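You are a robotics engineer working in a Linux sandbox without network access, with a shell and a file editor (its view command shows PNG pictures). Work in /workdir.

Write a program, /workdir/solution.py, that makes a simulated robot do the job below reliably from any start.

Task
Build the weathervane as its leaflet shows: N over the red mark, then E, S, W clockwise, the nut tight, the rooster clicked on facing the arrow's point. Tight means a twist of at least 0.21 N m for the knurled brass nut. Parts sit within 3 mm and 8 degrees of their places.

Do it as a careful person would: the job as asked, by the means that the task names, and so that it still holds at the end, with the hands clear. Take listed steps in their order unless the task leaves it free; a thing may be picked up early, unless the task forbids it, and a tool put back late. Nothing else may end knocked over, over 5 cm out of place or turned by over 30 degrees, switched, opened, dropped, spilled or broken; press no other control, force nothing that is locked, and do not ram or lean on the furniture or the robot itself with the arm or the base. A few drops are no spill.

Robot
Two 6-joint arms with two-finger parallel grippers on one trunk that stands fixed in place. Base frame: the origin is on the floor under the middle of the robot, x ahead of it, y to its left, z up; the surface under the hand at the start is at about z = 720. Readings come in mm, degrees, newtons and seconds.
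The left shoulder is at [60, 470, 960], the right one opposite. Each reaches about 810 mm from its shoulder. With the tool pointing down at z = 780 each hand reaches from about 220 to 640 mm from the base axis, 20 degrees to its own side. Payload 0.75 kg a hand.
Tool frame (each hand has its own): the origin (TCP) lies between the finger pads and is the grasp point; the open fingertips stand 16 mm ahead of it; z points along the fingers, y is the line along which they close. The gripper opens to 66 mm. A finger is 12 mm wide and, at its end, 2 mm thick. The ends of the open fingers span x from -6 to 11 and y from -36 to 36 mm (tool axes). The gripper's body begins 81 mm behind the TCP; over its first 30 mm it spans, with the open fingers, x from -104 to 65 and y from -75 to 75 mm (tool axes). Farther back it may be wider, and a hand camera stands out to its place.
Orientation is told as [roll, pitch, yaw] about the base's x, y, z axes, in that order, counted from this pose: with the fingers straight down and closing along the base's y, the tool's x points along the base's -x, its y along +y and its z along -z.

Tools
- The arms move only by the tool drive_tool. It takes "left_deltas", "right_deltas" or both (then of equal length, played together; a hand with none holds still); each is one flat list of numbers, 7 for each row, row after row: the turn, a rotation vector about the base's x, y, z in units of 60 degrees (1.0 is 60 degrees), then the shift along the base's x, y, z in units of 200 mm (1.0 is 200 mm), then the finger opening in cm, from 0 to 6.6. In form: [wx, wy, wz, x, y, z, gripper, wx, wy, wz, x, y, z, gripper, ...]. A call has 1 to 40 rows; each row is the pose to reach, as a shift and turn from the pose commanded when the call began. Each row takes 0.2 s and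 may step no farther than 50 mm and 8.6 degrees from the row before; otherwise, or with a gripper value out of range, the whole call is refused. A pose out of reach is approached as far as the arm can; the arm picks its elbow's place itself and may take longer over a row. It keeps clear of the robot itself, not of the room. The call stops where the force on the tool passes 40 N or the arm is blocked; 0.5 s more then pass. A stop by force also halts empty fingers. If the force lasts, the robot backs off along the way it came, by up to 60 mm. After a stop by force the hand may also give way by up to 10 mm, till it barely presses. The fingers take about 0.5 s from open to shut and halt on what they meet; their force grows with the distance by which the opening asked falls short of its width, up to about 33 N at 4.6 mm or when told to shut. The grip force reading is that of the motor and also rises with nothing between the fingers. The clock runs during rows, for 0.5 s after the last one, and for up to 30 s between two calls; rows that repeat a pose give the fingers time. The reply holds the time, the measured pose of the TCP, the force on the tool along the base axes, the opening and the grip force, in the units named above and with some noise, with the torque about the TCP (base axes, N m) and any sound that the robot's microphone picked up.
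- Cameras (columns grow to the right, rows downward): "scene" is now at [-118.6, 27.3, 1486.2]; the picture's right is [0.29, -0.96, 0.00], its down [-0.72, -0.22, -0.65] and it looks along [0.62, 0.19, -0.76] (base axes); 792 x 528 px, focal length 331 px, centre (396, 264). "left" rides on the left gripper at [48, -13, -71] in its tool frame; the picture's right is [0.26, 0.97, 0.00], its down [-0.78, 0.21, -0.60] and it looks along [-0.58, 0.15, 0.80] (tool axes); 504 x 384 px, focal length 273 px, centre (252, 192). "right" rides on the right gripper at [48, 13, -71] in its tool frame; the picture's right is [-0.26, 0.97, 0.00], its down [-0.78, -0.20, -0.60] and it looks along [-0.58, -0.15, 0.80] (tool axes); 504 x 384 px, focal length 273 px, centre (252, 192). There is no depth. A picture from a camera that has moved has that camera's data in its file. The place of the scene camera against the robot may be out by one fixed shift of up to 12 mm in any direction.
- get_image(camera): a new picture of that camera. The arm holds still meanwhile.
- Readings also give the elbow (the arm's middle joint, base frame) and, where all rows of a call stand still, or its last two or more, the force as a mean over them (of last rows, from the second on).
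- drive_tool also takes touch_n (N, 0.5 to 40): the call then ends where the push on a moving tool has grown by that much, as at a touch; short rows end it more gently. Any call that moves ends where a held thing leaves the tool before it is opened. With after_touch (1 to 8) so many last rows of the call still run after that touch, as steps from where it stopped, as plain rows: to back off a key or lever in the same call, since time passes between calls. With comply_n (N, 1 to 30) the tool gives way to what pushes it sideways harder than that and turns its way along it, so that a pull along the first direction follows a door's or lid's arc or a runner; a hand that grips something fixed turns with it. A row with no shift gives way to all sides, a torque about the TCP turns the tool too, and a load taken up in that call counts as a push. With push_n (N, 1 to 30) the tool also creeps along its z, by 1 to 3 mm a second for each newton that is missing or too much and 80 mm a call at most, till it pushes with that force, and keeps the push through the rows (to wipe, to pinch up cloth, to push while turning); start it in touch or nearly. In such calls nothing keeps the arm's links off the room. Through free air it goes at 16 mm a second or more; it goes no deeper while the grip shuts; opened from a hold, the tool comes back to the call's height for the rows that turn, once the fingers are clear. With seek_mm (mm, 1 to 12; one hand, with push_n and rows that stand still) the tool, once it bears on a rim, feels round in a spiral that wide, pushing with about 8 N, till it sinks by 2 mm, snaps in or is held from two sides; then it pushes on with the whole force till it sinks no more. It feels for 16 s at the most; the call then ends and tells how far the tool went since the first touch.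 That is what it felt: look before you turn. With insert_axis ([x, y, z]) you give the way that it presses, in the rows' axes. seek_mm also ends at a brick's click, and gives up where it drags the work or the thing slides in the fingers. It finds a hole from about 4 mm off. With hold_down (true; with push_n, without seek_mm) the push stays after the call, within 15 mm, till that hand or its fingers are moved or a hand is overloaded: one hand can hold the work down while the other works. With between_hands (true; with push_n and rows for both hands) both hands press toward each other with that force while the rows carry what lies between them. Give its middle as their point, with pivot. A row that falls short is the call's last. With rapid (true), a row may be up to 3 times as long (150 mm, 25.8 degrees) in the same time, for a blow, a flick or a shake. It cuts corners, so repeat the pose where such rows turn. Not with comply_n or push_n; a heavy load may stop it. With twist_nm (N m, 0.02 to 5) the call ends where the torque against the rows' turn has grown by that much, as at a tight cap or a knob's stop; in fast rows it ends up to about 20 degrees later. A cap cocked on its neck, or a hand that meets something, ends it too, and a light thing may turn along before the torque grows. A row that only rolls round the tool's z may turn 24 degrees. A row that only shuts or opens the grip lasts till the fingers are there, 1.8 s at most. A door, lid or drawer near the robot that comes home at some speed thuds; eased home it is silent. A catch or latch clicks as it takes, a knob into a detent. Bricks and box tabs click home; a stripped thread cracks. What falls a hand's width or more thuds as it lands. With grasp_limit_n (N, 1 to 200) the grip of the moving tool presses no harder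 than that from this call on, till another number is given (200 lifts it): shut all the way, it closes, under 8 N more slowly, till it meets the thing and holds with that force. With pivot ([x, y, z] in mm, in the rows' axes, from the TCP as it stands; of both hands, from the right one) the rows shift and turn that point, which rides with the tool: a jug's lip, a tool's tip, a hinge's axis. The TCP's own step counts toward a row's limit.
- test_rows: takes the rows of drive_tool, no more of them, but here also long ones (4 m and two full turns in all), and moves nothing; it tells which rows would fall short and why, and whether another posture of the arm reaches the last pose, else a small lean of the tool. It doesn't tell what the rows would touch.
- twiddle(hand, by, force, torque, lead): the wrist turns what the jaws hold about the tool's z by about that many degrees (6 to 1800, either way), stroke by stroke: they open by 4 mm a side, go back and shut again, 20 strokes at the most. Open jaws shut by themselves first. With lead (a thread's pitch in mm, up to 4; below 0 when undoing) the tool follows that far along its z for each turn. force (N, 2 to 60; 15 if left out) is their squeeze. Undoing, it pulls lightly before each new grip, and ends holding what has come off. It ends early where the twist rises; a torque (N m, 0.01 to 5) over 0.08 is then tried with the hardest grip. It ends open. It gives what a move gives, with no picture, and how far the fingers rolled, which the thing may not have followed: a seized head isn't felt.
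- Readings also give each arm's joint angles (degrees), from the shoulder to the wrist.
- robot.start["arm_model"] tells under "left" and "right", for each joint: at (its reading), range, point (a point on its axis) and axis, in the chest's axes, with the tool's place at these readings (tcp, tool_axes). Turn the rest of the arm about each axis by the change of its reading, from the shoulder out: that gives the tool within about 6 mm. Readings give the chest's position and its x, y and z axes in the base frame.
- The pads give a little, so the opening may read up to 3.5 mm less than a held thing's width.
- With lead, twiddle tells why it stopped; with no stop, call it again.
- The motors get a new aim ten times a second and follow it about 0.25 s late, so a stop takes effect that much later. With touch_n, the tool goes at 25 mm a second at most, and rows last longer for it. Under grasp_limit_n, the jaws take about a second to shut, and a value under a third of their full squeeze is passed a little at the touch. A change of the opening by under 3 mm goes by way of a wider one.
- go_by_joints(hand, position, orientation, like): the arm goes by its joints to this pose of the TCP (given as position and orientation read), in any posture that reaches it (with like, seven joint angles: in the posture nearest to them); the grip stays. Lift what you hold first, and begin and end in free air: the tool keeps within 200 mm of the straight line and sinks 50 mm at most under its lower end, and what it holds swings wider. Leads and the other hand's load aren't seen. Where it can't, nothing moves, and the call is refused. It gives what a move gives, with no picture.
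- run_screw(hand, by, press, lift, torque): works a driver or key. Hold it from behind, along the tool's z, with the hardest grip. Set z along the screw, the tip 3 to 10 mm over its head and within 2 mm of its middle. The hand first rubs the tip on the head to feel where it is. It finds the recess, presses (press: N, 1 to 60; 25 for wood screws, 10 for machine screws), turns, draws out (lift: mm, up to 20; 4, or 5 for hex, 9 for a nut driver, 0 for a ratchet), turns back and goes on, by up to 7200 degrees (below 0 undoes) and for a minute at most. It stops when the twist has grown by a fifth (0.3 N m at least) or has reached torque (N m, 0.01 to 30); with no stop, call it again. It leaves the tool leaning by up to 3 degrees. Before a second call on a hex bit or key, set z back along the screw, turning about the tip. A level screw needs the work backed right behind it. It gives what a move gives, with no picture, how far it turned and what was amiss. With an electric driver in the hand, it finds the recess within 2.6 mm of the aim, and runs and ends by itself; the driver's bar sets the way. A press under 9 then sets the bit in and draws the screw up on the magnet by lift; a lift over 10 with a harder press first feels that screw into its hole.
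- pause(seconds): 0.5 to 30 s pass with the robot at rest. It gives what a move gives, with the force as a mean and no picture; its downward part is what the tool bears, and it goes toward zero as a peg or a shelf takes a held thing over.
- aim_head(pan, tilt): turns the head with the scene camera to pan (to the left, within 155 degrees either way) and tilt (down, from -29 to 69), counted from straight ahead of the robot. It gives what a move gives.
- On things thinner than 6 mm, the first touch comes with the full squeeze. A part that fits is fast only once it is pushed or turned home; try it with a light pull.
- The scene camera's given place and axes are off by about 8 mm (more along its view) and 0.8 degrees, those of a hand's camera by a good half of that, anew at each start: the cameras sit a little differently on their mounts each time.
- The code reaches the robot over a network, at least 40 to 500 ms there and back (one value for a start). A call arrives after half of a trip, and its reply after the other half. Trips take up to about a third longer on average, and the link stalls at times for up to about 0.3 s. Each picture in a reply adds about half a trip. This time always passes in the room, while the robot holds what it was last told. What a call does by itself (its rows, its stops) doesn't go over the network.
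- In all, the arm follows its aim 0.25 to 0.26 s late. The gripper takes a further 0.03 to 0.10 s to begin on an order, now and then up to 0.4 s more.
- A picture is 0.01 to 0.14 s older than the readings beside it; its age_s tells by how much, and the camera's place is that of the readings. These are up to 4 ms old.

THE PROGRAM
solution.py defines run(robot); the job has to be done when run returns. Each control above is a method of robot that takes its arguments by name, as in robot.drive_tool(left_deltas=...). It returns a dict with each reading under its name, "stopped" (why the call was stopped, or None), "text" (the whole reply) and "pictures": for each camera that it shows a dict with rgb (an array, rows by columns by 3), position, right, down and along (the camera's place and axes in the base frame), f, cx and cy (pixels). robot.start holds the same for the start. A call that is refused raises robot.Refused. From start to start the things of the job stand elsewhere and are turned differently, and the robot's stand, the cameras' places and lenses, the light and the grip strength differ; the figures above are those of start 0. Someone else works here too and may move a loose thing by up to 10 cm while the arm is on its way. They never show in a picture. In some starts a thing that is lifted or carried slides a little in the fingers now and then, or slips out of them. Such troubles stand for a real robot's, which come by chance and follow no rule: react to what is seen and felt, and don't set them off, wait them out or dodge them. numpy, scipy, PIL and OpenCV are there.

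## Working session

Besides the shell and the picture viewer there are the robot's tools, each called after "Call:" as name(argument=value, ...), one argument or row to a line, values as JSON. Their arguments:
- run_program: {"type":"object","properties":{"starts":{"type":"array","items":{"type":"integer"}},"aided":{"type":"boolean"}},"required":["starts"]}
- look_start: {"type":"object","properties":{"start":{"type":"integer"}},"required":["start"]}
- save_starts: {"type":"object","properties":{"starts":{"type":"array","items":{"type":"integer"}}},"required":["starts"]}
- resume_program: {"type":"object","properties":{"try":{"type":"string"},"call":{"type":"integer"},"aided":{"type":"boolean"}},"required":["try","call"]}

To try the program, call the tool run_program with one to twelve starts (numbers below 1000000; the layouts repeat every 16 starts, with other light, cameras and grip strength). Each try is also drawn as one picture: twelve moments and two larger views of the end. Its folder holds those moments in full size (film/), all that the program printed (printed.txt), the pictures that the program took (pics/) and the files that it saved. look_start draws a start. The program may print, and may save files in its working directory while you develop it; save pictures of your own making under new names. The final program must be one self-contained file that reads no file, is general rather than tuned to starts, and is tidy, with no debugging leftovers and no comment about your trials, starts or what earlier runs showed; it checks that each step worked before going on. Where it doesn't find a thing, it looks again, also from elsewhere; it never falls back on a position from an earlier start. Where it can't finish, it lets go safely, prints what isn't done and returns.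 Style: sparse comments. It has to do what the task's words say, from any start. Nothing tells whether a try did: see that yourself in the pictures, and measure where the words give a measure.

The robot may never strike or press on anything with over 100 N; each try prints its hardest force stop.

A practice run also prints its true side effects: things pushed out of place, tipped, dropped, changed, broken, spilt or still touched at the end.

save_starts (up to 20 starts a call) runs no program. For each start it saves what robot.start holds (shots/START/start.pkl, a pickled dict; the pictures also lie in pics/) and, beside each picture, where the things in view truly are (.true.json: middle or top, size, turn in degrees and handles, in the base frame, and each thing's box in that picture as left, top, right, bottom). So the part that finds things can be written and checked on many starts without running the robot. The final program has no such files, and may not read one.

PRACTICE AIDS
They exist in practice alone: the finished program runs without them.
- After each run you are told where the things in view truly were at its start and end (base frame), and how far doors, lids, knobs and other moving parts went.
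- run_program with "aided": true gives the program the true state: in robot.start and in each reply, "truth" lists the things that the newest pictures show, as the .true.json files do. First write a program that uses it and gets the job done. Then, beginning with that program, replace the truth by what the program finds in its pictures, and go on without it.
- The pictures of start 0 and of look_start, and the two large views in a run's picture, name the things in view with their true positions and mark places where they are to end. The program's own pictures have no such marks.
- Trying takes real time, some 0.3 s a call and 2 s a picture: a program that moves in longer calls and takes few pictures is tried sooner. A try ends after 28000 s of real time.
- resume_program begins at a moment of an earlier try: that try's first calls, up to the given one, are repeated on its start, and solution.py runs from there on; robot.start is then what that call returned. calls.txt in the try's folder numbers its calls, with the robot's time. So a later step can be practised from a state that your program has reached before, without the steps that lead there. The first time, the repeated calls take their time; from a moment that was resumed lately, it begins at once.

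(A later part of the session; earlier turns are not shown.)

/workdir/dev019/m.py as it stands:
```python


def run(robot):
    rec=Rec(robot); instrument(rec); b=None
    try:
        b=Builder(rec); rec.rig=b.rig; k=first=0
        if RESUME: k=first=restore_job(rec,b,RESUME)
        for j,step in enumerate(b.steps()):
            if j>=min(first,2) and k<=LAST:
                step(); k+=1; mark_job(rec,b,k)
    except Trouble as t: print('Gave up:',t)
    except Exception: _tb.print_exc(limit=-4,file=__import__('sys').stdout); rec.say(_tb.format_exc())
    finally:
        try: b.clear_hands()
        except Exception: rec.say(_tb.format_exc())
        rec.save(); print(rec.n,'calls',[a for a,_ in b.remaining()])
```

```bash
cd /workdir; sed -n 168,215p dev/p7_plan.py; cat dev/p5_*.py
```

```text
            if gap < 3:
                return np.inf
        return ((14 - gap) / 6) ** 2 + 0.3 * strain(path).max()

    def end_cost(self, plan, taking):
        """A cost for coming to the part with open fingers and lifting it, or for lowering it and leaving."""
        pose, rise = (self.start, 30) if taking else (plan.goal, self.rise)
        arm, tool = plan.arm, pose @ plan.grip
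        key = arm, plan.width, (tool[:3].round(2) + 0.0).tobytes()
        if key not in self.memo:
            cost = self.tight(arm, [tool, backed(tool, 45)], plan.opening, pose)
            self.memo[key] = cost if cost == np.inf else cost + self.tight(arm, [tool, raised(tool, rise)], plan.width)
        return self.memo[key]

    def ease(self, arm, poses, taking, picks, exact):
        """For each of the picked grips, the cost at the best of the poses; only if exact is the room around them heeded."""
        costs = awkward(arm, poses[:, None] @ self.grips[picks], self.rise)
        least = costs.min(0, initial=np.inf)
        for i in np.flatnonzero(least < np.inf) if exact else ():
            plans = (Plan(arm, self.grips[picks[i]], self.widths[picks[i]], poses[k]) for k in np.argsort(costs[:, i])[:1 if taking else 3])
            least[i] += next((cost for cost in (self.end_cost(plan, taking) for plan in plans) if cost < np.inf), np.inf)
        return least

    def best(self, goals, most=30.0, extra=0.0):
        """The cheapest plan to any of the goals (poses of the part), or None."""
        costs = np.array([self.costs + self.repeats(arm) + awkward(arm, self.start @ self.grips)
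                          + awkward(arm, goals[:, None] @ self.grips, self.rise) for arm in self.arms])
        costs += np.reshape(extra, (-1, 1))
        stage = np.zeros(costs.shape, int)
        while costs.min() < most:
            a, g, k = np.unravel_index(costs.argmin(), costs.shape)
            plan = Plan(self.arms[a], self.grips[k], self.widths[k], goals[g])
            if stage[a, g, k] == 2:
                plan.cost = costs[a, g, k]
                return plan
            entries = (a, g, k) if stage[a, g, k] else (a, slice(None), k)
            costs[entries] += self.end_cost(plan, not stage[a, g, k]) - 0.3
            stage[entries] += 1
        return None


def seats(name, scene):
    """The poses in which a part may go on; the arrow can be turned on its pin afterwards."""
    return alike("nut" if name == "arrow" else name, seat(name, scene))


def mounting(rig, name, scene, most=30.0):
    return Planner(rig, name, scene, gates(name)[0] + 20).best(seats(name, scene), most, 3.5 * np.sign(ROUND) if name == "arrow" else 0)


# ---------------------------------------------------------------- one arm

OPEN = 66.0
FLEX = spread(0.45, 0.45, 0.12, 0.12)
FRICTION = np.array([0.17, 1.1, 0.42, 0.13, 0.22, 0.2])
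SOFTNESS = np.array([0.0, 0.2, 0.09, 0.4, 0.2, 0.0])
MASSES = ((1, 0.79, (20, 0, 207)), (2, 0.32, (105, 0, 0)), (3, 0.41, (-50, 0, 0)), (4, 0.12, (46, 0, 0)), (5, 0.6, (100, 0, 10)))


class Trouble(Exception):
    """A step didn't work out."""


def sag(q):
    """How far the arm's own weight bends each joint, in degrees."""
    frames = links(q)
    rates, torque = joint_rates(frames) / DEG, np.zeros(6)
    for link, mass, centre in MASSES:
        x, y, _ = apply(frames[link], centre)
        torque[:link + 1] -= (mass * 9.81e-3 * (rates[2] + rates[3] * y - rates[4] * x))[:link + 1]
    return SOFTNESS * torque


class Arm:
    def __init__(self, rig, side):
        self.rig, self.side, self.sign = rig, side, SIDES[side]
        self.mirror = np.array([-1, 1, 1, -1, 1, -1]) if side == "left" else np.ones(6)
        self.origin = shift(60, 470 * self.sign, 960)
        start = rig.robot.start
        self.mount = inv(self.reading(start)) @ camera_pose(start["pictures"][side])
        self.stand = Node(rig.belief, rig.trunk, self.origin, spread(3, 2, 0.3, 0.1))
        self.joints = Joints(rig.belief, self.stand)
        self.flange = Node(rig.belief, self.joints, np.eye(4), spread(1, 1, 0.25, 0.25))
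        self.tool = Node(rig.belief, self.flange, np.eye(4), FLEX)
        self.camera = Node(rig.belief, self.tool, self.mount, spread(3, 4.5, 0.5, 0.5))
        self.home = np.array([-20.0 * self.sign, -25, 100, 0, 85, -20.0 * self.sign])
        self.asked = self.opening = self.gripped = OPEN
        self.way, self.bias, self.band = np.zeros(6), np.zeros(6), FRICTION.copy()
        self.aim = self.wanted = self.held = self.plan = None
        self.stopped = ""
        self.overlap, self.difference = 0.05 * np.eye(6), np.zeros((6, 2))
        self.note(start)

    def reading(self, reply):
        roll, pitch, yaw = reply[self.side + "_orientation"]
        return shift(*reply[self.side + "_position"]) @ rz(yaw) @ ry(pitch) @ rx(roll) @ ry(180)

    def note(self, reply):
        self.reply, self.opening = reply, reply[self.side + "_opening"]
        read = self.reading(reply)
        way, turn = (np.c_[np.eye(3), read[:3, :3]] @ np.linalg.solve(self.overlap, self.difference)).T
        told = frame(read[:3, 3] + way, rot(turn) @ read[:3, :3])
        self.note_pose(told, np.delete(reply[self.side + "_joint angles"], 2) * self.mirror, 0.05)

    def note_picture(self, view):
        """Takes the pose from a picture's data, and learns how the readings differ from that."""
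        told, read = view.told @ inv(self.mount), self.reading(self.reply)
        rates = np.c_[np.eye(3), read[:3, :3]]
        self.overlap += rates.T @ rates
        self.difference += rates.T @ np.c_[(told - read)[:3, 3], rotvec(told @ inv(read))]
        self.note_pose(told, self.q, 0.3)

    def note_pose(self, told, q, doubt):
        """Joint angles from the tool's pose, which is read more finely than they are."""
        weights = np.array([1, 1, 1, 1500, 1500, 1500]) / 0.05
        guess = q
        for _ in range(2):
            frames = links(q)
            A = adjoint(inv(frames[-1])) @ joint_rates(frames) * weights[:, None]
            miss = untwist(inv(self.origin @ frames[-1]) @ told) * weights
            q = q + np.linalg.solve(A.T @ A + np.eye(6) / doubt ** 2, A.T @ miss + (guess - q) / doubt ** 2)
        self.tool.fade(np.exp(-np.linalg.norm(q - self.joints.q) / 25), FLEX)
        self.joints.read(q)

    @property
    def q(self):
        return self.joints.q

    def frames(self, q):
        """Where the links and the tool truly are at these readings."""
        stand = self.stand.pose()
        frames = [stand @ T for T in links(q + self.joints.offsets)]
        return frames[:6] + [frames[6] @ self.flange.local @ self.tool.local]

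    def solve(self, tools):
        """The joint readings at which the tool truly has these poses; NaN where out of reach."""
        q = joints_for(inv(self.stand.pose()) @ np.asarray(tools) @ inv(self.flange.local @ self.tool.local)) - self.joints.offsets
        return np.where(((q > LOW) & (q < HIGH)).all(-1, keepdims=True), q, np.nan)

    def line(self, poses, step):
        """Joint angles along straight lines through the poses, or None if the arm can't keep to them."""
        tools = [poses[0]]
        for a, b in zip(poses, poses[1:]):
            distance, angle = apart(a, b)
            tools += blend(a, b, int(max(distance / step, angle / 4)) + 1)
        path = self.solve(tools)
        return path if (np.abs(np.diff(path, axis=0)) < 8 + step).all() else None

    def skin(self, frames, opening):
        fingers = [FINGER_SKIN[s] + (0, s * opening / 2, 0) for s in (-1, 1)]
        return np.r_[apply(frames[6], np.concatenate(fingers + [BODY_SKIN[self.sign]])), apply(frames[2], LIMB_SKIN)]

    def solids(self, q=None):
        frames = self.frames(self.q if q is None else q)
        fingers = [(shapes[s], frames[6] @ shift(0, s * self.opening / 2, 0)) for shapes in (FINGERS, KNUCKLES) for s in (-1, 1)]
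        return fingers + [(HOUSING, frames[6]), (LIMB, frames[2])]

    def anchor(self):
        """Commands the present pose outright, so that the commanded pose is known again."""
        self.aim = self.origin @ links(self.q - sag(self.q))[-1]
        angles = Rotation.from_matrix((self.aim @ ry(180))[:3, :3]).as_euler("xyz", degrees=True)
        self.way[:], self.bias[:], self.wanted = 0, 0, self.q
        try:
            self.rig.call("go_by_joints", hand=self.side, position=self.aim[:3, 3].tolist(), orientation=angles.tolist(),
                          like=[float(a) for a in self.reply[self.side + "_joint angles"]])
        except Trouble:
            self.aim = self.reading(self.reply)

    def send(self, aims, **options):
        for k in range(0, len(aims), 40):
            rows = [np.r_[rotvec(T @ inv(self.aim)) / DEG / 60, (T - self.aim)[:3, 3] / 200, self.asked / 10] for T in aims[k:k + 40]]
            reply = self.rig.call("drive_tool", **{self.side + "_deltas": np.ravel(rows).tolist()}, **options)
            self.aim, self.stopped = aims[k + len(rows) - 1], reply["stopped"] or ""
            short = self.stopped or "out of reach" in reply["text"]
            if short:
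                self.anchor()
            self.check_hold()
            if short:
                return False
        return True

    def check_hold(self):
        if self.held and self.opening < self.gripped - max(2.5, 0.25 * self.gripped):
            part, self.held = self.held, None
            part.lose()
            raise Trouble("the %s slipped out of the %s hand" % (part.name, self.side))

    def follow(self, path, free=True, hold=1, **options):
        """The joints' friction alone can set off a force stop, so a free move goes on after one, and more slowly."""
        for _ in range(3):
            if self.drive(path, free, hold, **options):
                return True
            if not free or "force" not in self.stopped:
                break
            rest = [self.q, *path[np.linalg.norm(np.array(path) - self.q, axis=1).argmin():]]
            path = [q for a, b in zip(rest, rest[1:]) for q in ((a + b) / 2, b)]
        return False

    def drive(self, path, free, hold, **options):
        """Drives through joint angles, commanding beyond them by each joint's sag and friction."""
        aims, q = [self.aim], self.q if free else self.wanted
        for goal in path:
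            self.way = np.clip(self.way + (goal - q) / 0.06, -1, 1)
            self.bias *= np.exp(-np.linalg.norm(goal - q) / 60)
            aim = self.origin @ links(goal - sag(goal) - self.bias + self.band * self.way)[-1]
            distance, angle = apart(aims[-1], aim)
            aims += blend(aims[-1], aim, int(max(distance / 48, angle / 8.3)) + 1)
            q = goal
        self.wanted = q
        if not self.send(aims[1:] + aims[-1:] * hold, **options):
            return False
        if free:
            miss = np.clip(self.q - q, -0.6, 0.6)
            self.bias += 0.5 * miss
            self.band = np.clip(self.band - 0.12 * miss * self.way, 0.7 * FRICTION, 1.4 * FRICTION)
        return True

    def swing(self, waypoints):
        path = [self.q]
        for q in waypoints:
            tools = [links(p)[-1] for p in np.linspace(path[-1], q, 7)]
            count = 6 * max(max(d / 32, a / 7) for d, a in map(apart, tools, tools[1:]))
            count = max(count, abs(q[2] - path[-1][2]) / 2.5 * (min(q[2], path[-1][2]) < 42))
            path += [*np.linspace(path[-1], q, int(max(count, np.abs(q - path[-1]).max() / 9)) + 2)[1:], q]
        return self.follow(path[1:-1])

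    def slide(self, *poses, step=8.0, free=True):
        path = self.line([self.frames(self.q if free else self.wanted)[6], *poses], step)
        return path is not None and self.follow(path[1:], free)

    def settle(self, tool, point=(0, 0, 0), level=0.4, upright=1.5, tries=5):
        """Brings a point of the tool's frame to its place, mainly by the joints that stick least."""
        tolerance = np.array([level, level, upright, 1.0 * DEG, 1.0 * DEG, 1.0 * DEG])
        effort = np.array([1.0, 0.12, 0.2, 0.5, 1.0, 1.0])
        for _ in range(tries):
            frames = self.frames(self.q)
            here = apply(frames[6], point)
            miss = np.r_[apply(tool, point) - here, rotvec(tool @ inv(frames[6]))] / tolerance
            if max(np.hypot(*miss[:2]), np.abs(miss[2:]).max()) < 1:
                return True
            A, ease = adjoint(shift(*-here)) @ joint_rates(frames) / tolerance[:, None], effort
            damping = 0.35 / max(1, abs(miss[2]) / 2) ** 2 * np.eye(6)
            for _ in range(3):
                step = ease * np.linalg.solve((A * ease).T @ (A * ease) + damping, (A * ease).T @ miss)
                ease = np.where((step * self.way < 0) & (FRICTION > 0.4), 0.3 * effort, ease)
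            step[1:3] *= np.abs(step[1:3]) > np.where(step * self.way < 0, 0.15, 0.03)[1:3]
            self.way[1:3] *= np.where(step[1:3], 1, 0.6)
            if np.abs(step).max() > 12 or not self.follow([self.q + step], hold=4):
                break
        return False

    def press(self, force, **options):
        """Lets the robot push the tool straight down by feel; rows that stand still keep it at that."""
        rows = [0, 0, 0, 0, 0, 0, self.asked / 10] * 2
        reply = self.rig.call("drive_tool", **{self.side + "_deltas": rows}, push_n=force, insert_axis=[0, 0, -1], **options)
        self.anchor()
        self.check_hold()

    def relax(self):
        """Stops pushing: commands the pose at which the arm now stands."""
        self.way[:] = 0
        self.follow([self.q])

    def grip(self, opening):
        self.asked = float(np.clip(opening, 0, OPEN))
        self.send([self.aim] * 2)
```

```bash
cd /workdir; cat dev/p6_*.py dev/harness.py dev/m.py dev/ck.py
```

```text
# ---------------------------------------------------------------- both arms among the parts

SURE, CLEAR = 0.42, 0.6
FIT_NOISE, ROUGH_NOISE = spread(0.15, 0.2, 0.2, 0.2), spread(0.8, 0.8, 0.6, 1.5)
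SIGHT = unit((0.0, 0.25, 1.0))
LOOKOUTS = np.array([pointing(bearing, tilt, roll) for bearing in range(0, 360, 15) for tilt in range(0, 76, 15)
                     for roll in ((0, 180, 90, -90) if tilt else (0,))])
SWEEP = np.array([1, 1, 0.8, 0.4, 0.4, 0.2])
DODGES = ((0, 4), (0, 9), (0, 18), (0, 30), (0, 45), (6, 0), (-6, 0), (8, 14), (-8, 14))
DETOURS = ((50, 0, 0), (110, 0, 0), (0, 50, 0), (0, 120, 0), (0, 220, 30), (70, 90, 0), (0, 30, 90), (0, 150, 120), (-12, 25, 0))


class Part(Node):
    def __init__(self, belief, name):
        super().__init__(belief, None, np.eye(4), np.zeros((6, 6)))
        self.name, self.shape = name, SHAPES[name]
        self.known = self.built = self.lost = False
        self.tried = []

    def set(self, parent, local, covariance):
        self.put(parent, local, covariance)
        self.known = True

    def lose(self):
        self.attach(None)
        self.known, self.built, self.lost = self.name == "base", False, True


class Room:
    """What one arm has to keep clear of, as things stand now or in a scene (poses by name).

    During a search, so are the spaces in which a missing part could be.
    """

    def __init__(self, rig, arm, scene=None, others=(None,)):
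        self.arm = arm
        scene = scene or {p.name: p.pose() for p in rig.known() if not p.rides(arm.tool)}
        things = [(UNSEEN, scene["board"], 0), (VANE_SPACE, rig.parts["base"].pose(), 0)][:rig.searching * (1 + bool(rig.stack()))]
        things += [(SHAPES[name], pose, 0) for name, pose in scene.items()]
        things += [(TABLE_TOP, np.eye(4), 0), (TRUNK_PLATE, np.eye(4), 5), (CLUTTER, scene["board"], 0)]
        things += [(shape, pose, 15) for q in others for shape, pose in rig.other(arm).solids(q)]
        self.things = [(shape, inv(pose), extra) for shape, pose, extra in things]
        corners = [(apply(pose, shape.corners), extra) for shape, pose, extra in things]
        self.low = np.array([c.min(0) - extra for c, extra in corners])
        self.high = np.array([c.max(0) + extra for c, extra in corners])

    def near(self, points, limits):
        return np.flatnonzero(((points.min(0) < self.high + limits) & (points.max(0) > self.low - limits)).all(1))

    def gap(self, points, limit):
        for k in self.near(points, limit):
            shape, back, extra = self.things[k]
            limit = shape.gap(apply(back, points), limit + extra) - extra
        return limit

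    def gaps(self, q, limits):
        """How far the arm (first row) and what it holds stay from each thing, up to the limits."""
        arm, frames = self.arm, self.arm.frames(q)
        bodies = [arm.skin(frames, max(arm.opening, arm.asked))]
        bodies += [apply(frames[6] @ arm.held.local, arm.held.shape.points[::3])] if arm.held else []
        gaps = limits + np.zeros((len(bodies), len(self.things)))
        for row, points in zip(gaps, bodies):
            for k in self.near(points, row[:, None]):
                shape, back, extra = self.things[k]
                row[k] = shape.gap(apply(back, points), row[k] + extra) - extra
        return gaps

    def route(self, goal, margin):
        """Postures by way of which the arm gets to the goal, or None; the margin is kept but from things near either end."""
        arm = self.arm
        ends = [(arm.frames(q)[6], self.gaps(q, margin + 2)) for q in (arm.q, goal)]

        def clear(q):
            tool = arm.frames(q)[6]
            least = np.min([gaps - 2 + margin / 150 * apart(tool, end)[0] for end, gaps in ends], 0).clip(max=margin)
            return (self.gaps(q, least) > least - 0.01).all()

        stops = [arm.q, goal, arm.home]
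        for q, (tool, _) in zip(stops[:2], ends):
            inward = unit((arm.origin - tool)[:3, 3] * (1, 1, 0))
            stops += [q + (aside, -lift, 0, 0, 0, 0) for aside, lift in DODGES]
            stops += list(arm.solve([shift(*inward * home) @ raised(backed(tool, back), up) for back, up, home in DETOURS]))
        stops = np.array(stops[:2] + [q for q in stops[2:] if strain(q) < np.inf])
        lengths = np.linalg.norm((stops[:, None] - stops) * SWEEP, axis=2)
        costs, passed = lengths + 6, set()
        while True:
            before, chain = dijkstra(costs, indices=0, return_predecessors=True)[1], [1]
            while chain[-1] > 0:
                chain.append(before[chain[-1]])
            if chain[-1] < 0:
                return None
            for a, b in set(zip(chain, chain[1:])) - passed:
                way = np.linspace(stops[a], stops[b], int(lengths[a, b] / 2.5) + 3)
                if not all(clear(q) for k in (2, 0, 1, 3) for q in way[k::4]):
                    costs[a, b] = costs[b, a] = np.inf
                    break
                passed.add((a, b))
            else:
                return list(stops[chain[-2::-1]])


class Rig:
    def __init__(self, robot):
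        self.robot, self.belief = robot, Belief()
        self.trunk = Node(self.belief, None, np.eye(4), spread(0.01, 5, 0.3, 0.01))
        self.arms = [Arm(self, side) for side in SIDES]
        self.parts = {name: Part(self.belief, name) for name in SHAPES}
        self.searching, self.heard = False, ""

    def call(self, name, **arguments):
        try:
            reply = getattr(self.robot, name)(**arguments)
        except self.robot.Refused as refusal:
            raise Trouble("%s was refused: %s" % (name, refusal)) from None
        self.heard += " ".join(line for line in reply["text"].splitlines() if line.startswith("heard"))
        for arm in self.arms:
            arm.note(reply)
        return reply

    def other(self, arm):
        return self.arms[arm is self.arms[0]]

    def known(self):
        return [part for part in self.parts.values() if part.known]

    def scene(self):
        return {part.name: part.pose() for part in self.known()}

    def covers(self, camera, *but):
        back = inv(camera)
        things = [(p.shape, p.pose(), 0.0 if p.name == "board" else 0.6) for p in self.known() if p not in but]
        things += [(shape, pose, 1.2) for arm in self.arms for shape, pose in arm.solids()]
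        return [(shape, back @ pose, margin) for shape, pose, margin in things]

    def snap(self, arm):
        view = View(self.robot.get_image(camera=arm.side)["pictures"][arm.side])
        arm.note_picture(view)
        return view

    def fit(self, camera, view, part, least=SURE, share=0.0, doubt=None, shape=None, noise=FIT_NOISE, but=()):
        """Fits a part (or a shape in its frame) near where it is expected, and believes a good enough fit.

        If it fits much better when the doubt is added, it has shifted by that much.
        """
        shape = shape or part.shape
        centred = adjoint(shift(*shape.points.mean(0)))
        noise = centred @ noise @ centred.T
        prior, covariance = self.belief.predict(camera, part)
        covers = self.covers(camera.pose(), part, *but)
        found = measure(view, shape, prior, covariance + noise, covers)
        if found is None or found.trace.share < share:
            return None
        if doubt is not None and found.score < 0.8:
            far = measure(view, shape, prior, covariance + noise + doubt, covers)
            if far and far.score > max(found.score + 0.07, 0.5) and far.trace.length > 0.7 * found.trace.length:
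                part.loosen(doubt)
                found = far
        if found.score > least:
            self.belief.observe(camera, part, found, noise)
        return found

    def stack(self):
        """The names of the parts that are on the base and can hardly move against it."""
        return tuple(name for name in STACK if self.parts[name].built and name != "nut")

    def fit_vane(self, camera, view, least=0.5, share=0.3, doubt=None):
        """Fits the base together with its stack, which is hard to mistake even from far off."""
        return self.fit(camera, view, self.parts["base"], least, share, doubt, assembly(self.stack()), ROUGH_NOISE,
                        [self.parts[name] for name in self.stack()])

    def fit_fingers(self, arm, view):
        fingers = Shape([FINGERS[s].solids[0] + (0, s * arm.opening / 2, 0) for s in (-1, 1)],
                        [(WINDOWS[s] + (0, s * arm.opening / 2, 0), (0, -s, 0)) for s in (-1, 1)], 1.0)
        prior, covariance = self.belief.predict(arm.camera, arm.tool)
        found = measure(view, fingers, prior, covariance + 4 * FIT_NOISE)
        if found and found.score > 0.5:
            self.belief.observe(arm.camera, arm.tool, found, 4 * FIT_NOISE)
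        return found

    def travel(self, arm, goal):
        """Swings the arm to a posture, around whatever stands in the way."""
        if np.isnan(goal).any():
            raise Trouble("the %s arm can't reach there" % arm.side)
        for _ in range(3):
            room = Room(self, arm)
            way = next(filter(None, (room.route(goal, margin) for margin in (30, 15, 7, 3))), None)
            if way is None:
                raise Trouble("the %s arm has no clear way" % arm.side)
            if arm.swing(way):
                return
            if arm.stopped:
                break
        raise Trouble("the %s arm was stopped on its way" % arm.side)

    def park(self, arm):
        if np.abs(arm.q - arm.home).max() > 5:
            self.travel(arm, arm.home)

    def viewpoints(self, arm, points, distances, wish, but=(), others=(None,)):
        """Postures from which the hand's camera sees the points, best first; wish rates lines of sight."""
        room, mount = Room(self, arm, others=others), arm.camera.local
        sights = np.tile(LOOKOUTS[:, :3, :3] @ mount[:3, :3] @ SIGHT, (len(distances), 1))
        rank = np.repeat(np.arange(len(distances)), len(LOOKOUTS))
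        eyes = np.mean(points, 0) - np.array(distances)[rank, None] * sights
        tools = np.tile(LOOKOUTS, (len(distances), 1, 1))
        tools[:, :3, 3] = eyes - tools[:, :3, :3] @ mount[:3, 3]
        postures = arm.solve(tools)
        costs = 0.4 * strain(postures) + wish(sights) + 0.7 * rank + np.nan_to_num(np.abs(postures - arm.q).max(1)) / 150
        things = [(p.shape, inv(p.pose())) for p in self.known() if p not in but]
        things += [(shape, inv(pose)) for shape, pose in self.other(arm).solids()]
        checked = np.zeros(len(costs), bool)
        while np.isfinite(costs.min()):
            k = costs.argmin()
            if checked[k]:
                costs[k] = np.inf
                yield postures[k]
            elif room.gap(arm.skin(arm.frames(postures[k]), OPEN), 22) < 22:
                costs[k] = np.inf
            else:
                hidden = np.any([shape.hides(apply(back, eyes[k]), apply(back, points), -0.3) for shape, back in things], 0)
                costs[k], checked[k] = costs[k] + 6 * hidden.mean(), True

    def face(self, arm, *arguments, **options):
        """Brings the hand's camera to the best viewpoint that it can get to."""
        arm.asked = OPEN
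        for q in islice(self.viewpoints(arm, *arguments, **options), 4):
            way = Room(self, arm).route(q, 25)
            if way:
                return arm.swing(way)
        return False


# ---- development only
import pickle as _pickle, time as _time, traceback as _tb
np.set_printoptions(precision=1, suppress=True, linewidth=200)
NAMES={'weathervane base':'base','louvred cupola':'cupola','copper roof':'roof','large copper ball':'large ball','compass cross':'cross','small copper ball':'small ball','north letter':'N','east letter':'E','south letter':'S','west letter':'W','vane arrow':'arrow','knurled brass nut':'nut','painted rooster':'rooster','grey parts board':'board'}
def tpose(t):
    k=NAMES[t['name']]; z=t['foot_top_z'][0] if t['tilt']<2 else t['centre'][2]-t['size'][2]/2
    return shift(*t['centre'][:2],z)@rz(t['yaw'])@shift(6.5*(k=='rooster'),0,0)
CAP=1e9;DROP={}
class Cap(BaseException): pass
class Rec:
    def __init__(s, robot):
        s.robot=robot; s.start=robot.start; s.Refused=robot.Refused; s.log=[('start',{},robot.start)]; s.truth={}; s.seen={}; s.n=0; s.np=0; s.t0=_time.time(); s.t=0; s.see(robot.start)
    def see(s,r):
        s.t=r.get('t',s.t)
        for t in r.get('truth') or []:
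            if t['name'] in NAMES:
                k=NAMES[t['name']]; o=s.truth.get(k); s.truth[k]=t
                if o and getattr(s,'rig',0) and not any(a.held and (s.rig.parts[k] is a.held or s.rig.parts[k].rides(a.held)) for a in s.rig.arms) and s.rig.parts[k].known:
                    d=np.linalg.norm(np.subtract(o['centre'],t['centre'])); e=np.linalg.norm(apply(s.rig.parts[k].pose(),SHAPES[k].middle)-t['centre'])
                    if d>6 and e>18: s.say('MOVED',tr(s,k),'from',o['centre'])
    def __getattr__(s,name):
        f=getattr(s.robot,name)
        def g(**kw):
            if s.t>CAP: raise Cap()
            r=f(**kw); s.n+=1; s.see(r); s.last=r
            c=dict(r)
            if r.get('pictures'):
                s.np+=1; c['pictures']={k:{**p,'rgb':cv2.imencode('.png',p['rgb'])[1]} for k,p in r['pictures'].items()}
            s.log.append((name,kw,c))
            if r.get('stopped') or 'heard' in r.get('text',''): s.say('!!',name,[l[:110] for l in r['text'].split('\n') if not l.startswith(('left','right','chest','head ','t:'))])
            return r
        return g
    def save(s): _pickle.dump(s.log,open('log.pkl','wb'))
    def say(s,*a,loud=False):
        line='[%d %.0fs %.0fr] '%(s.n,s.t,_time.time()-s.t0)+' '.join(map(str,a))
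        with open('trace.txt','a') as f: f.write(line+'\n')
        if loud: print(line,flush=True)
def tr(rec,k):
    t=rec.truth[k]; return '%s true %s yaw %s tilt %s z %s'%(k,t['centre'],t['yaw'],t['tilt'],t['foot_top_z'])
def ps(T): return '(%.1f %.1f %.1f y%.1f l%.1f)'%(*T[:3,3],heading(T),lean(T))
def sc(fits): return ' '.join('%s:%.2f'%(p.name[:5],f.score) for p,f in fits.items() if f)
def mark(rec,rig,label,extra=None):
    N=rig.belief.nodes; ix=lambda n:None if n is None else N.index(n)
    S=dict(n=rec.n,start=rec.start,P=rig.belief.covariance,nodes=[(ix(n.parent),n.local) for n in N],truth=rec.truth,extra=extra,
        parts={k:{a:v for a,v in vars(p).items() if a not in('belief','parent','local','slot','shape','tried')} for k,p in rig.parts.items()},
        arms=[dict(offsets=a.joints.offsets,q=a.q,held=a.held and a.held.name,v={k:getattr(a,k) for k in('mount','gripped','asked','opening','way','bias','band','aim','wanted','reply','overlap','difference')}) for a in rig.arms])
    _pickle.dump(S,open('ck_%s.pkl'%label,'wb')); rec.say('== mark',label) if not label.isdigit() else None
def restore(rec,path,rig=None):
    S=_pickle.load(open(path,'rb')); rec.start=S['start']; rec.n=S['n']; rec.truth=S['truth']; rig=rig or Rig(rec); N=rig.belief.nodes
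    rig.belief.covariance=S['P']
    for n,(p,l) in zip(N,S['nodes']): n.parent=None if p is None else N[p]; n.local=l
    for k,v in S['parts'].items(): vars(rig.parts[k]).update(v)
    for a,d in zip(rig.arms,S['arms']):
        a.joints.offsets=d['offsets']; a.joints.read(d['q']); a.held=d['held'] and rig.parts[d['held']]; vars(a).update(d['v'])
    rig.extra=S['extra']
    return rig
def d6(T): return untwist(T)*[1,1,1,57.3,57.3,57.3]
def mark_job(rec,b,k): mark(rec,b.rig,str(k),dict(k=k,head=b.finder.head,searching=b.rig.searching,b={a:getattr(b,a) for a in('tight','clicked','unsure','tightenings','pointings')})); rec.say('== step',k,'cpu %.0f'%_time.process_time())
def restore_job(rec,b,path):
    restore(rec,path,b.rig); vars(b).update(b.rig.extra.get('b') or dict(tight=b.rig.extra['tight'])); b.finder.head=b.rig.extra['head']; b.rig.searching=b.rig.extra.get('searching',False); return b.rig.extra['k']
def ds(p): return 'NONE' if not p else '%s%d w%.0f x%.0f(%.1f)'%(p.arm.side[0].upper(),round(180-lean(p.grip)),p.width,apply(p.grip,PAD)[0],p.cost)
def trel(rec,k,host='base'):
    if k not in rec.truth or host not in rec.truth: return '-'
    T=inv(tpose(rec.truth[host]))@tpose(rec.truth[k]); return 'T(%.0f %.0f %.0f y%.0f l%d)'%(*T[:3,3],heading(T),rec.truth[k]['tilt'])
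def instrument(rec):
    fits=[]
    def wrap_(cls,name,after,before=None):
        f=getattr(cls,name)
        def g(self,*a,**k):
            x=before and before(self,*a,**k); r=f(self,*a,**k); after(self,r,x,*a,**k); return r
        setattr(cls,name,g)
    def scores():
        t=' '.join(fits); fits.clear(); return t
    def on_fit(self,r,x,cam,view,part,*a,**k):
        fits.append('%s.%s:%s'%('LR'[cam is self.arms[1].camera],'rod' if k.get('shape') is ROD else 'van' if len(a)>3 else part.name[:3],'-' if r is None else int(100*r.score))); del fits[:-14]
    wrap_(Rig,'fit',on_fit)
    rel=lambda p,h:ps(inv(h.pose())@p.pose())
    wrap_(Builder,'take',lambda s,r,x,part,plan:rec.say('took',part.name,ds(plan),'open',plan.arm.opening,scores(),'err',d6(inv(plan.grip)@inv(part.local))[:3]),lambda s,*a:fits.clear())
    wrap_(Builder,'lift',lambda s,r,x,part,plan:rec.say(' lifted',scores(),'in hand',d6(plan.grip@part.local),plan.arm.opening))
    wrap_(Builder,'compare',lambda s,r,x,arms,part,host:rec.say('  see',x,scores(),rel(part,host),trel(rec,part.name,host.name)),lambda s,arms,part,host:rel(part,host))
    wrap_(Builder,'thread',lambda s,r,x,arm,host,goal,h:rec.say(' thread',r,d6(inv(host.pose()@goal)@arm.held.pose()),arm.reply[arm.side+'_force'],trel(rec,arm.held.name,host.name)))
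    wrap_(Builder,'set_down',lambda s,r,x,plan:rec.say(' set down',scores(),ps(x.pose()),tr(rec,x.name)),lambda s,plan:plan.arm.held)
    wrap_(Builder,'shove',lambda s,r,x,part,goal:rec.say('shoved',scores(),ps(part.pose()),'goal',ps(goal),tr(rec,part.name),))
    wrap_(Builder,'mount',lambda s,r,x,name:rec.say('mounted',name,np.array(s.offset(name)),trel(rec,name)))
    wrap_(Builder,'stroke',lambda s,r,x,arm:rec.say(' stroke %.0f %.2f'%r,arm.q,arm.opening,arm.reply[arm.side+'_moment'],s.tight,trel(rec,'nut'),tr(rec,'base')))
    wrap_(Arm,'press',lambda s,r,x,*a,**k:rec.say('  pressed',a,k,'moved',(s.tool.pose()-x)[:3,3]),lambda s,*a,**k:s.tool.pose())
    def err(f,k):
        if k not in rec.truth: return '-'
        T=f.base.pose()@inv(tpose(rec.truth['base']))@tpose(rec.truth[k]); P=f.parts[k].pose(); c=f.base.pose()@inv(tpose(rec.truth['base']))@np.r_[rec.truth[k]['centre'],1]
        return 'err %s yaw %.0f lean %.0f/%d'%((apply(P,SHAPES[k].middle)-c[:3]).round(0),0 if SYMMETRY.get(k) is ROUND else wrap(heading(P)-heading(T),(SYMMETRY.get(k) or (0,360))[1]),lean(P),rec.truth[k]['tilt'])
    wrap_(Finder,'candidates',lambda s,r,x,part,sp,tum:rec.say('  cands',part.name,'tumbled'*tum,len(s.shots),[(int(100*v),*(inv(s.board.pose())@P)[:3,3].round().astype(int).tolist(),int(lean(P))) for v,P in sorted(r,key=lambda f:-f[0])[:3]]))
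    wrap_(Finder,'accept',lambda s,r,x,part,pose:rec.say(' found',part.name,scores(),err(s,part.name)),lambda *a:fits.clear())
    wrap_(Finder,'find_letters',lambda s,r,x:rec.say(' letters',[(k,s.parts[k].known and err(s,k)) for k in LETTERS]))
    wrap_(Finder,'find_mark',lambda s,r,x:rec.say(' board',len(s.shots),err(s,'board'),ps(s.base.pose()),tr(rec,'base')))
    wrap_(Finder,'follow_base',lambda s,r,x:rec.say(' base',ps(x),ps(s.base.pose()),tr(rec,'base')),lambda s:s.base.pose())
    wrap_(Finder,'judge',lambda s,r,x,part,pose,shots=None:(shots or part.known) and fits.append('%s:%d/%d'%(part.name[:3],100*r[0],r[1])))
    wrap_(Finder,'read_letters',lambda s,r,x,shots:rec.say('  read',' '.join(t.split('/')[0] for t in scores().split())),lambda *a:fits.clear())
    wrap_(Finder,'find',lambda *a:0,lambda s,part,n:part.lost and rec.say(' seek',part.name,scores(),tr(rec,part.name)))
    wrap_(Finder,'relocate',lambda s,r,x:rec.say(' reloc',len(s.shots),scores(),err(s,'board')),lambda s:fits.clear())
    wrap_(Finder,'take_stock',lambda s,r,x:rec.say(' stocked',scores()))
    wrap_(Builder,'review',lambda s,r,x:rec.say('review',[(k,np.array(s.offset(k)),trel(rec,k)) for k in ORDER if s.parts[k].known],[a for a,_ in s.remaining()]))
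    wrap_(Builder,'clear_hands',lambda *a:0,lambda s:rec.say('TROUBLE',repr(__import__('sys').exc_info()[1]),scores(),[a.held and a.held.name for a in s.rig.arms]))
    rng=np.random.default_rng(int(abs(sum(rec.start['left_position']+rec.start['right_position']))*10)); todo={k for k,p in DROP.items() if rng.random()<p}
    if 'letter' in todo: todo.add(LETTERS[rng.integers(4)])
    rec.say('will drop',todo)
    def drop(s,r,x,part,plan):
        if part.name in todo and s.tight:
            todo.discard(part.name); arm=plan.arm; T=arm.tool.pose(); way=shift(*(rng.uniform(0,.2)*(s.base.pose()-part.pose())[:2,3]+rng.normal(size=2)*12),rng.uniform(10,60))@T
            q=arm.solve(way)
            if not np.isnan(q).any() and Room(s.rig,arm).gaps(q,8).min()>=8: arm.slide(way)
            rec.say('DROP',part.name,ps(part.pose())); arm.grip(min(66,arm.opening+25)); arm.grip(0); arm.grip(0)
    wrap_(Builder,'lift',drop)
    wrap_(Builder,'relay',lambda s,r,x,name,site,flat=False:r or rec.say('no relay',name,flat))
    def guard(name):
        f=getattr(Builder,name)
        def g(s):
            try: return f(s)
            except Trouble: raise
            except Exception: rec.say('BUG',_tb.format_exc()); raise
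        setattr(Builder,name,g)
    for name in ('next_step','prepare','review'): guard(name)
    f1=Finder.take_stock
    def ts(s):
        try: return f1(s)
        except Trouble: raise
        except Exception: rec.say('BUG',_tb.format_exc()); raise
    Finder.take_stock=ts
    f0=Trouble.__init__
    Trouble.__init__=lambda s,m:(f0(s,m),rec.say('RAISE',m,' '.join(fits)))[0]
    wrap_(Arm,'follow',lambda s,r,x,path,free=True,hold=1,**k:hold==3 and rec.say('   wring %.1f %.1f'%(path[-1][5],s.q[5]),s.reply[s.side+'_moment']))
def true_pose(rec,k):
    t=rec.truth[k]; T=tpose(t)
    if t['tilt']>=2 and k!='board':
        B=tpose(rec.truth['board']); p=(inv(B)@T)[:2,3]; over=np.abs(p)-(270,140); n=np.zeros(3); i=over.argmax(); n[i]=np.sign(p[i]); n=B[:3,:3]@n
        R=rot(np.cross(UP,n)*t['tilt']*DEG)@T[:3,:3]; T=frame(np.array(t['centre'])-R@SHAPES[k].middle,R)
    return T


def run(robot):
    rec=Rec(robot); instrument(rec); b=None
    try:
        if RESUME: rec.start=_pickle.load(open(RESUME,'rb'))['start']
        b=Builder(rec); rec.rig=b.rig; k=first=0
        if RESUME: k=first=restore_job(rec,b,RESUME)
        for j,step in enumerate(b.steps()):
            if j>=min(first,2) and k<=LAST:
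                step(); k+=1; mark_job(rec,b,k)
    except Cap: print('CAP')
    except Trouble as t: print('Gave up:',t)
    except Exception: _tb.print_exc(limit=-4,file=__import__('sys').stdout); rec.say(_tb.format_exc())
    finally:
        rec.t0=rec.t0; globals()['CAP']=1e9
        try: b.clear_hands()
        except Exception: rec.say(_tb.format_exc())
        rec.save(); print(rec.n,'calls',[a for a,_ in b.remaining()])
"""b=load('023_start34',14): current code, state of a checkpoint, no robot"""
import glob,pickle,os,sys,time
exec(compile(''.join(open(f).read() for f in sorted(glob.glob('/workdir/dev/p[0-9]_*.py'))+['/workdir/dev/harness.py']),'sol','exec'),globals())
class Dummy:
    Refused=type('Refused',(Exception,),{})
def load(run,k):
    path='/workdir/runs/%s/ck_%d.pkl'%(run,k); d=Dummy(); d.start=pickle.load(open(path,'rb'))['start']; rec=Rec(d); b=Builder(rec); os.chdir('/tmp'); restore_job(rec,b,path); b.rec=rec; return b
```

```bash
cd /workdir/runs; ls 024_start37 | tr '\n' ' '; for s in 37 50; do echo == $s; awk '/DROP/{f=1} f' 024_start$s/trace.txt | cut -c1-230 | grep -v wring | head -32; done
```

```text
calls.txt ck_1.pkl ck_10.pkl ck_11.pkl ck_12.pkl ck_2.pkl ck_3.pkl ck_4.pkl ck_5.pkl ck_6.pkl ck_7.pkl ck_8.pkl ck_9.pkl film.png printed.txt solution.py trace.txt == 37
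[491 1061s 2314r] DROP S (294.7 -153.4 775.1 y-89.2 l1.6)
[493 1065s 2317r] RAISE the S slipped out of the right hand 
[493 1065s 2317r] TROUBLE None  [None, None]
[497 1072s 2329r]  base (359.0 76.8 729.5 y-149.1 l0.1) (359.0 76.8 729.5 y-149.1 l0.1) base true [359.0, 76.0, 831.0] yaw -149.0 tilt 0 z [729.0, 934.0]
[521 1168s 2438r]  reloc 10 R.bas:- R.bas:- R.bas:- R.bas:77 L.boa:74 L.boa:88 L.boa:85 L.boa:78 L.boa:74 R.boa:80 R.boa:89 R.boa:75 R.boa:82 R.boa:75 err [1. 0. 0.] yaw -0 lean 0/0
[521 1168s 2441r]  seek S N:47/308 E:50/557 W:36/129 arr:69/2335 roo:63/2148 S true [296.0, -154.0, 754.0] yaw -90.0 tilt 0 z [729.0, 779.0]
[521 1168s 2445r]   cands S  10 [(24, 3, -22, 149, 7), (23, 5, -33, 151, 16), (22, 1, -26, 149, 10)]
[521 1168s 2454r]   cands S tumbled 10 [(47, 164, -124, -7, 7), (36, 163, -137, 34, 178), (31, 29, -169, 26, 157)]
[528 1204s 2485r]   cands S  13 [(24, 3, -22, 149, 7), (23, 5, -33, 151, 16), (22, 1, -26, 149, 10)]
[528 1204s 2494r]   cands S tumbled 13 [(42, 173, -123, 40, 160), (40, 164, -116, 35, 168), (30, 161, -139, -10, 6)]
[533 1229s 2520r]   cands S  15 [(24, 3, -22, 149, 7), (23, 5, -33, 151, 16), (22, 1, -26, 149, 10)]
[533 1229s 2540r]   cands S tumbled 15 [(46, 160, -122, -2, 10), (41, 171, -117, 4, 18), (39, 186, -116, 3, 40)]
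[537 1248s 2559r]   cands S  17 [(24, 3, -22, 149, 7), (23, 5, -33, 151, 16), (22, 1, -26, 149, 10)]
[537 1248s 2587r]   cands S tumbled 17 [(35, 91, 187, 1, 95), (35, 109, 252, 4, 94), (34, 111, 228, 1, 94)]
[541 1284s 2618r]   cands S  19 [(24, 3, -22, 149, 7), (23, 5, -33, 151, 16), (22, 1, -26, 149, 10)]
[541 1284s 2649r]   cands S tumbled 19 [(32, 64, 218, 2, 98), (32, 79, 233, 1, 95), (31, 31, 217, 1, 95)]
[546 1329s 2682r]   cands S  21 [(29, -11, -15, 148, 21), (25, -7, -28, 148, 1), (23, -9, -24, 148, 0)]
[546 1329s 2720r]   cands S tumbled 21 [(34, 110, 258, 2, 97), (33, 81, 233, 1, 96), (33, 31, 217, 0, 93)]
[551 1371s 2752r]   cands S  23 [(29, -11, -15, 148, 21), (25, -7, -28, 148, 1), (23, -9, -24, 148, 0)]
[551 1371s 2808r]   cands S tumbled 23 [(34, 110, 258, 2, 97), (33, 81, 233, 1, 96), (33, 31, 217, 0, 93)]
[551 1371s 2808r] RAISE the S is nowhere to be seen 
[551 1371s 2808r] TROUBLE None  [None, None]
[553 1406s 2828r]  base (358.0 76.0 729.5 y-149.2 l0.1) (358.0 76.0 729.5 y-149.2 l0.1) base true [359.0, 76.0, 831.0] yaw -149.0 tilt 0 z [729.0, 934.0]
[577 1499s 2940r]  reloc 10 R.bas:- R.bas:- R.bas:- R.bas:79 L.boa:75 L.boa:87 L.boa:86 L.boa:76 L.boa:75 R.boa:79 R.boa:88 R.boa:75 R.boa:83 R.boa:77 err [ 0. -0.  0.] yaw -0 lean 0/0
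[577 1499s 2945r]  seek S N:64/716 E:50/569 W:57/434 arr:70/2346 roo:63/2270 S true [296.0, -154.0, 754.0] yaw -90.0 tilt 0 z [729.0, 779.0]
[577 1499s 2949r]   cands S  10 [(20, -1, -17, 151, 2), (20, -1, -17, 151, 2), (20, -1, -17, 151, 2)]
[577 1499s 2956r]   cands S tumbled 10 [(30, 168, -139, -8, 14), (26, 167, -37, 5, 77), (21, 229, -50, 4, 81)]
[588 1539s 3010r]   cands S  15 [(20, -1, -17, 151, 2), (20, -1, -17, 151, 2), (20, -1, -17, 151, 2)]
[588 1539s 3019r]   cands S tumbled 15 [(52, 170, -122, 41, 152), (41, 164, -139, -13, 8), (34, 175, -144, -15, 5)]
[588 1539s 3020r]  found S L.S:- L.S:- L.S:31 L.S:- R.S:- R.S:- R.S:80 R.S:- R.S:- R.S:72 R.S:72 L.S:- L.S:- L.S:47 err [ -2.   2. -16.] yaw -166 lean 157/0
[588 1539s 3020r]  stocked 
[594 1564s 3038r] took E R35 w5 x0(2.2) open 3.9 R.E:71 R.S:- R.arr:- R.roo:- err [0.5 0.1 0.3]
== 50
[529 1247s 2628r] DROP S (472.6 -54.0 770.8 y-45.4 l0.8)
[531 1250s 2630r] RAISE the S slipped out of the left hand 
[531 1250s 2630r] TROUBLE None  [None, None]
[535 1260s 2645r]  base (382.3 128.6 729.1 y-15.4 l0.1) (382.3 128.6 729.1 y-15.4 l0.1) base true [386.0, 129.0, 831.0] yaw -15.0 tilt 0 z [729.0, 934.0]
[556 1317s 2710r]  reloc 10 R.bas:- R.bas:76 R.bas:76 R.bas:- L.boa:79 L.boa:91 L.boa:64 L.boa:68 L.boa:77 R.boa:57 R.boa:92 R.boa:69 R.boa:82 R.boa:44 err [1. 1. 1.] yaw 1 lean 0/0
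[556 1317s 2715r]  seek S N:59/1004 E:60/921 W:60/2103 arr:64/2428 roo:63/3260 S true [474.0, -54.0, 754.0] yaw -45.0 tilt 0 z [729.0, 779.0]
[556 1317s 2720r]   cands S  10 [(25, -65, 50, 152, 15), (23, -63, 61, 147, 7), (22, -55, 48, 153, 5)]
[556 1317s 2724r]   cands S tumbled 10 [(25, 308, 22, -13, 46), (22, 311, 22, -12, 51), (18, 136, -193, 4, 98)]
[566 1358s 2770r]   cands S  14 [(24, -44, 53, 152, 9), (21, -61, 50, 155, 12), (20, -58, 50, 154, 7)]
[566 1358s 2786r]   cands S tumbled 14 [(36, 186, -52, 0, 28), (35, 197, -55, 7, 43), (31, 170, -86, 39, 135)]
[570 1379s 2809r]   cands S  16 [(24, -44, 53, 152, 9), (21, -61, 50, 155, 12), (20, -58, 50, 154, 7)]
[570 1379s 2818r]   cands S tumbled 16 [(35, 175, -75, 46, 159), (33, 190, -49, 2, 44), (32, 130, -100, -7, 17)]
[574 1404s 2845r]   cands S  18 [(24, -44, 53, 152, 9), (21, -61, 50, 155, 12), (20, -58, 50, 154, 7)]
[574 1404s 2894r]   cands S tumbled 18 [(36, 36, 219, 13, 115), (35, 9, 234, -3, 81), (35, 6, 200, 0, 91)]
[578 1440s 2929r]   cands S  20 [(24, -44, 53, 152, 9), (21, -61, 50, 155, 12), (20, -58, 50, 154, 7)]
[578 1440s 3002r]   cands S tumbled 20 [(35, 9, 234, -3, 81), (35, 6, 200, 0, 91), (35, 39, 265, -2, 89)]
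[583 1482s 3045r]   cands S  22 [(24, -44, 53, 152, 9), (21, -61, 50, 155, 12), (20, -58, 50, 154, 7)]
[583 1482s 3124r]   cands S tumbled 22 [(34, 1, 197, -2, 83), (33, 6, 188, 2, 93), (33, 8, 233, 0, 88)]
[588 1529s 3164r]   cands S  24 [(24, -44, 53, 152, 9), (21, -61, 50, 155, 12), (20, -58, 50, 154, 7)]
[588 1529s 3203r]   cands S tumbled 24 [(35, 9, 234, -2, 81), (33, -1, 194, 0, 87), (33, 8, 203, -1, 86)]
[588 1529s 3203r] RAISE the S is nowhere to be seen 
[588 1529s 3203r] TROUBLE None  [None, None]
[590 1562s 3219r]  base (382.3 129.0 729.2 y-15.5 l0.1) (382.3 129.0 729.2 y-15.5 l0.1) base true [386.0, 129.0, 831.0] yaw -15.0 tilt 0 z [729.0, 934.0]
[611 1616s 3274r]  reloc 10 R.bas:- R.bas:75 R.bas:77 R.bas:- L.boa:82 L.boa:91 L.boa:63 L.boa:69 L.boa:78 R.boa:57 R.boa:92 R.boa:65 R.boa:83 R.boa:45 err [1. 1. 0.] yaw 1 lean 0/0
[611 1616s 3276r]  seek S N:59/1039 E:54/571 W:60/2318 arr:65/2422 roo:64/3223 S true [474.0, -54.0, 754.0] yaw -45.0 tilt 0 z [729.0, 779.0]
[611 1616s 3278r]   cands S  10 [(19, -53, 52, 157, 1), (19, -53, 52, 157, 1), (19, -53, 52, 157, 1)]
[611 1616s 3284r]   cands S tumbled 10 [(34, 172, -84, 42, 145), (24, 178, -32, 2, 56), (24, 185, -38, 5, 55)]
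[618 1651s 3316r]   cands S  13 [(19, -53, 52, 157, 1), (19, -53, 52, 157, 1), (19, -53, 52, 157, 1)]
[618 1651s 3325r]   cands S tumbled 13 [(43, 174, -63, -8, 4), (35, 172, -72, 40, 162), (22, 203, -92, 11, 86)]
[618 1651s 3337r]   cands S  13 [(19, -53, 52, 157, 1), (19, -53, 52, 157, 1), (19, -53, 52, 157, 1)]
[618 1651s 3342r]   cands S tumbled 13 [(43, 174, -63, -8, 4), (35, 172, -72, 40, 162), (22, 203, -92, 11, 86)]
[623 1689s 3367r]   cands S  15 [(19, -53, 52, 157, 1), (19, -53, 52, 157, 1), (19, -53, 52, 157, 1)]
```

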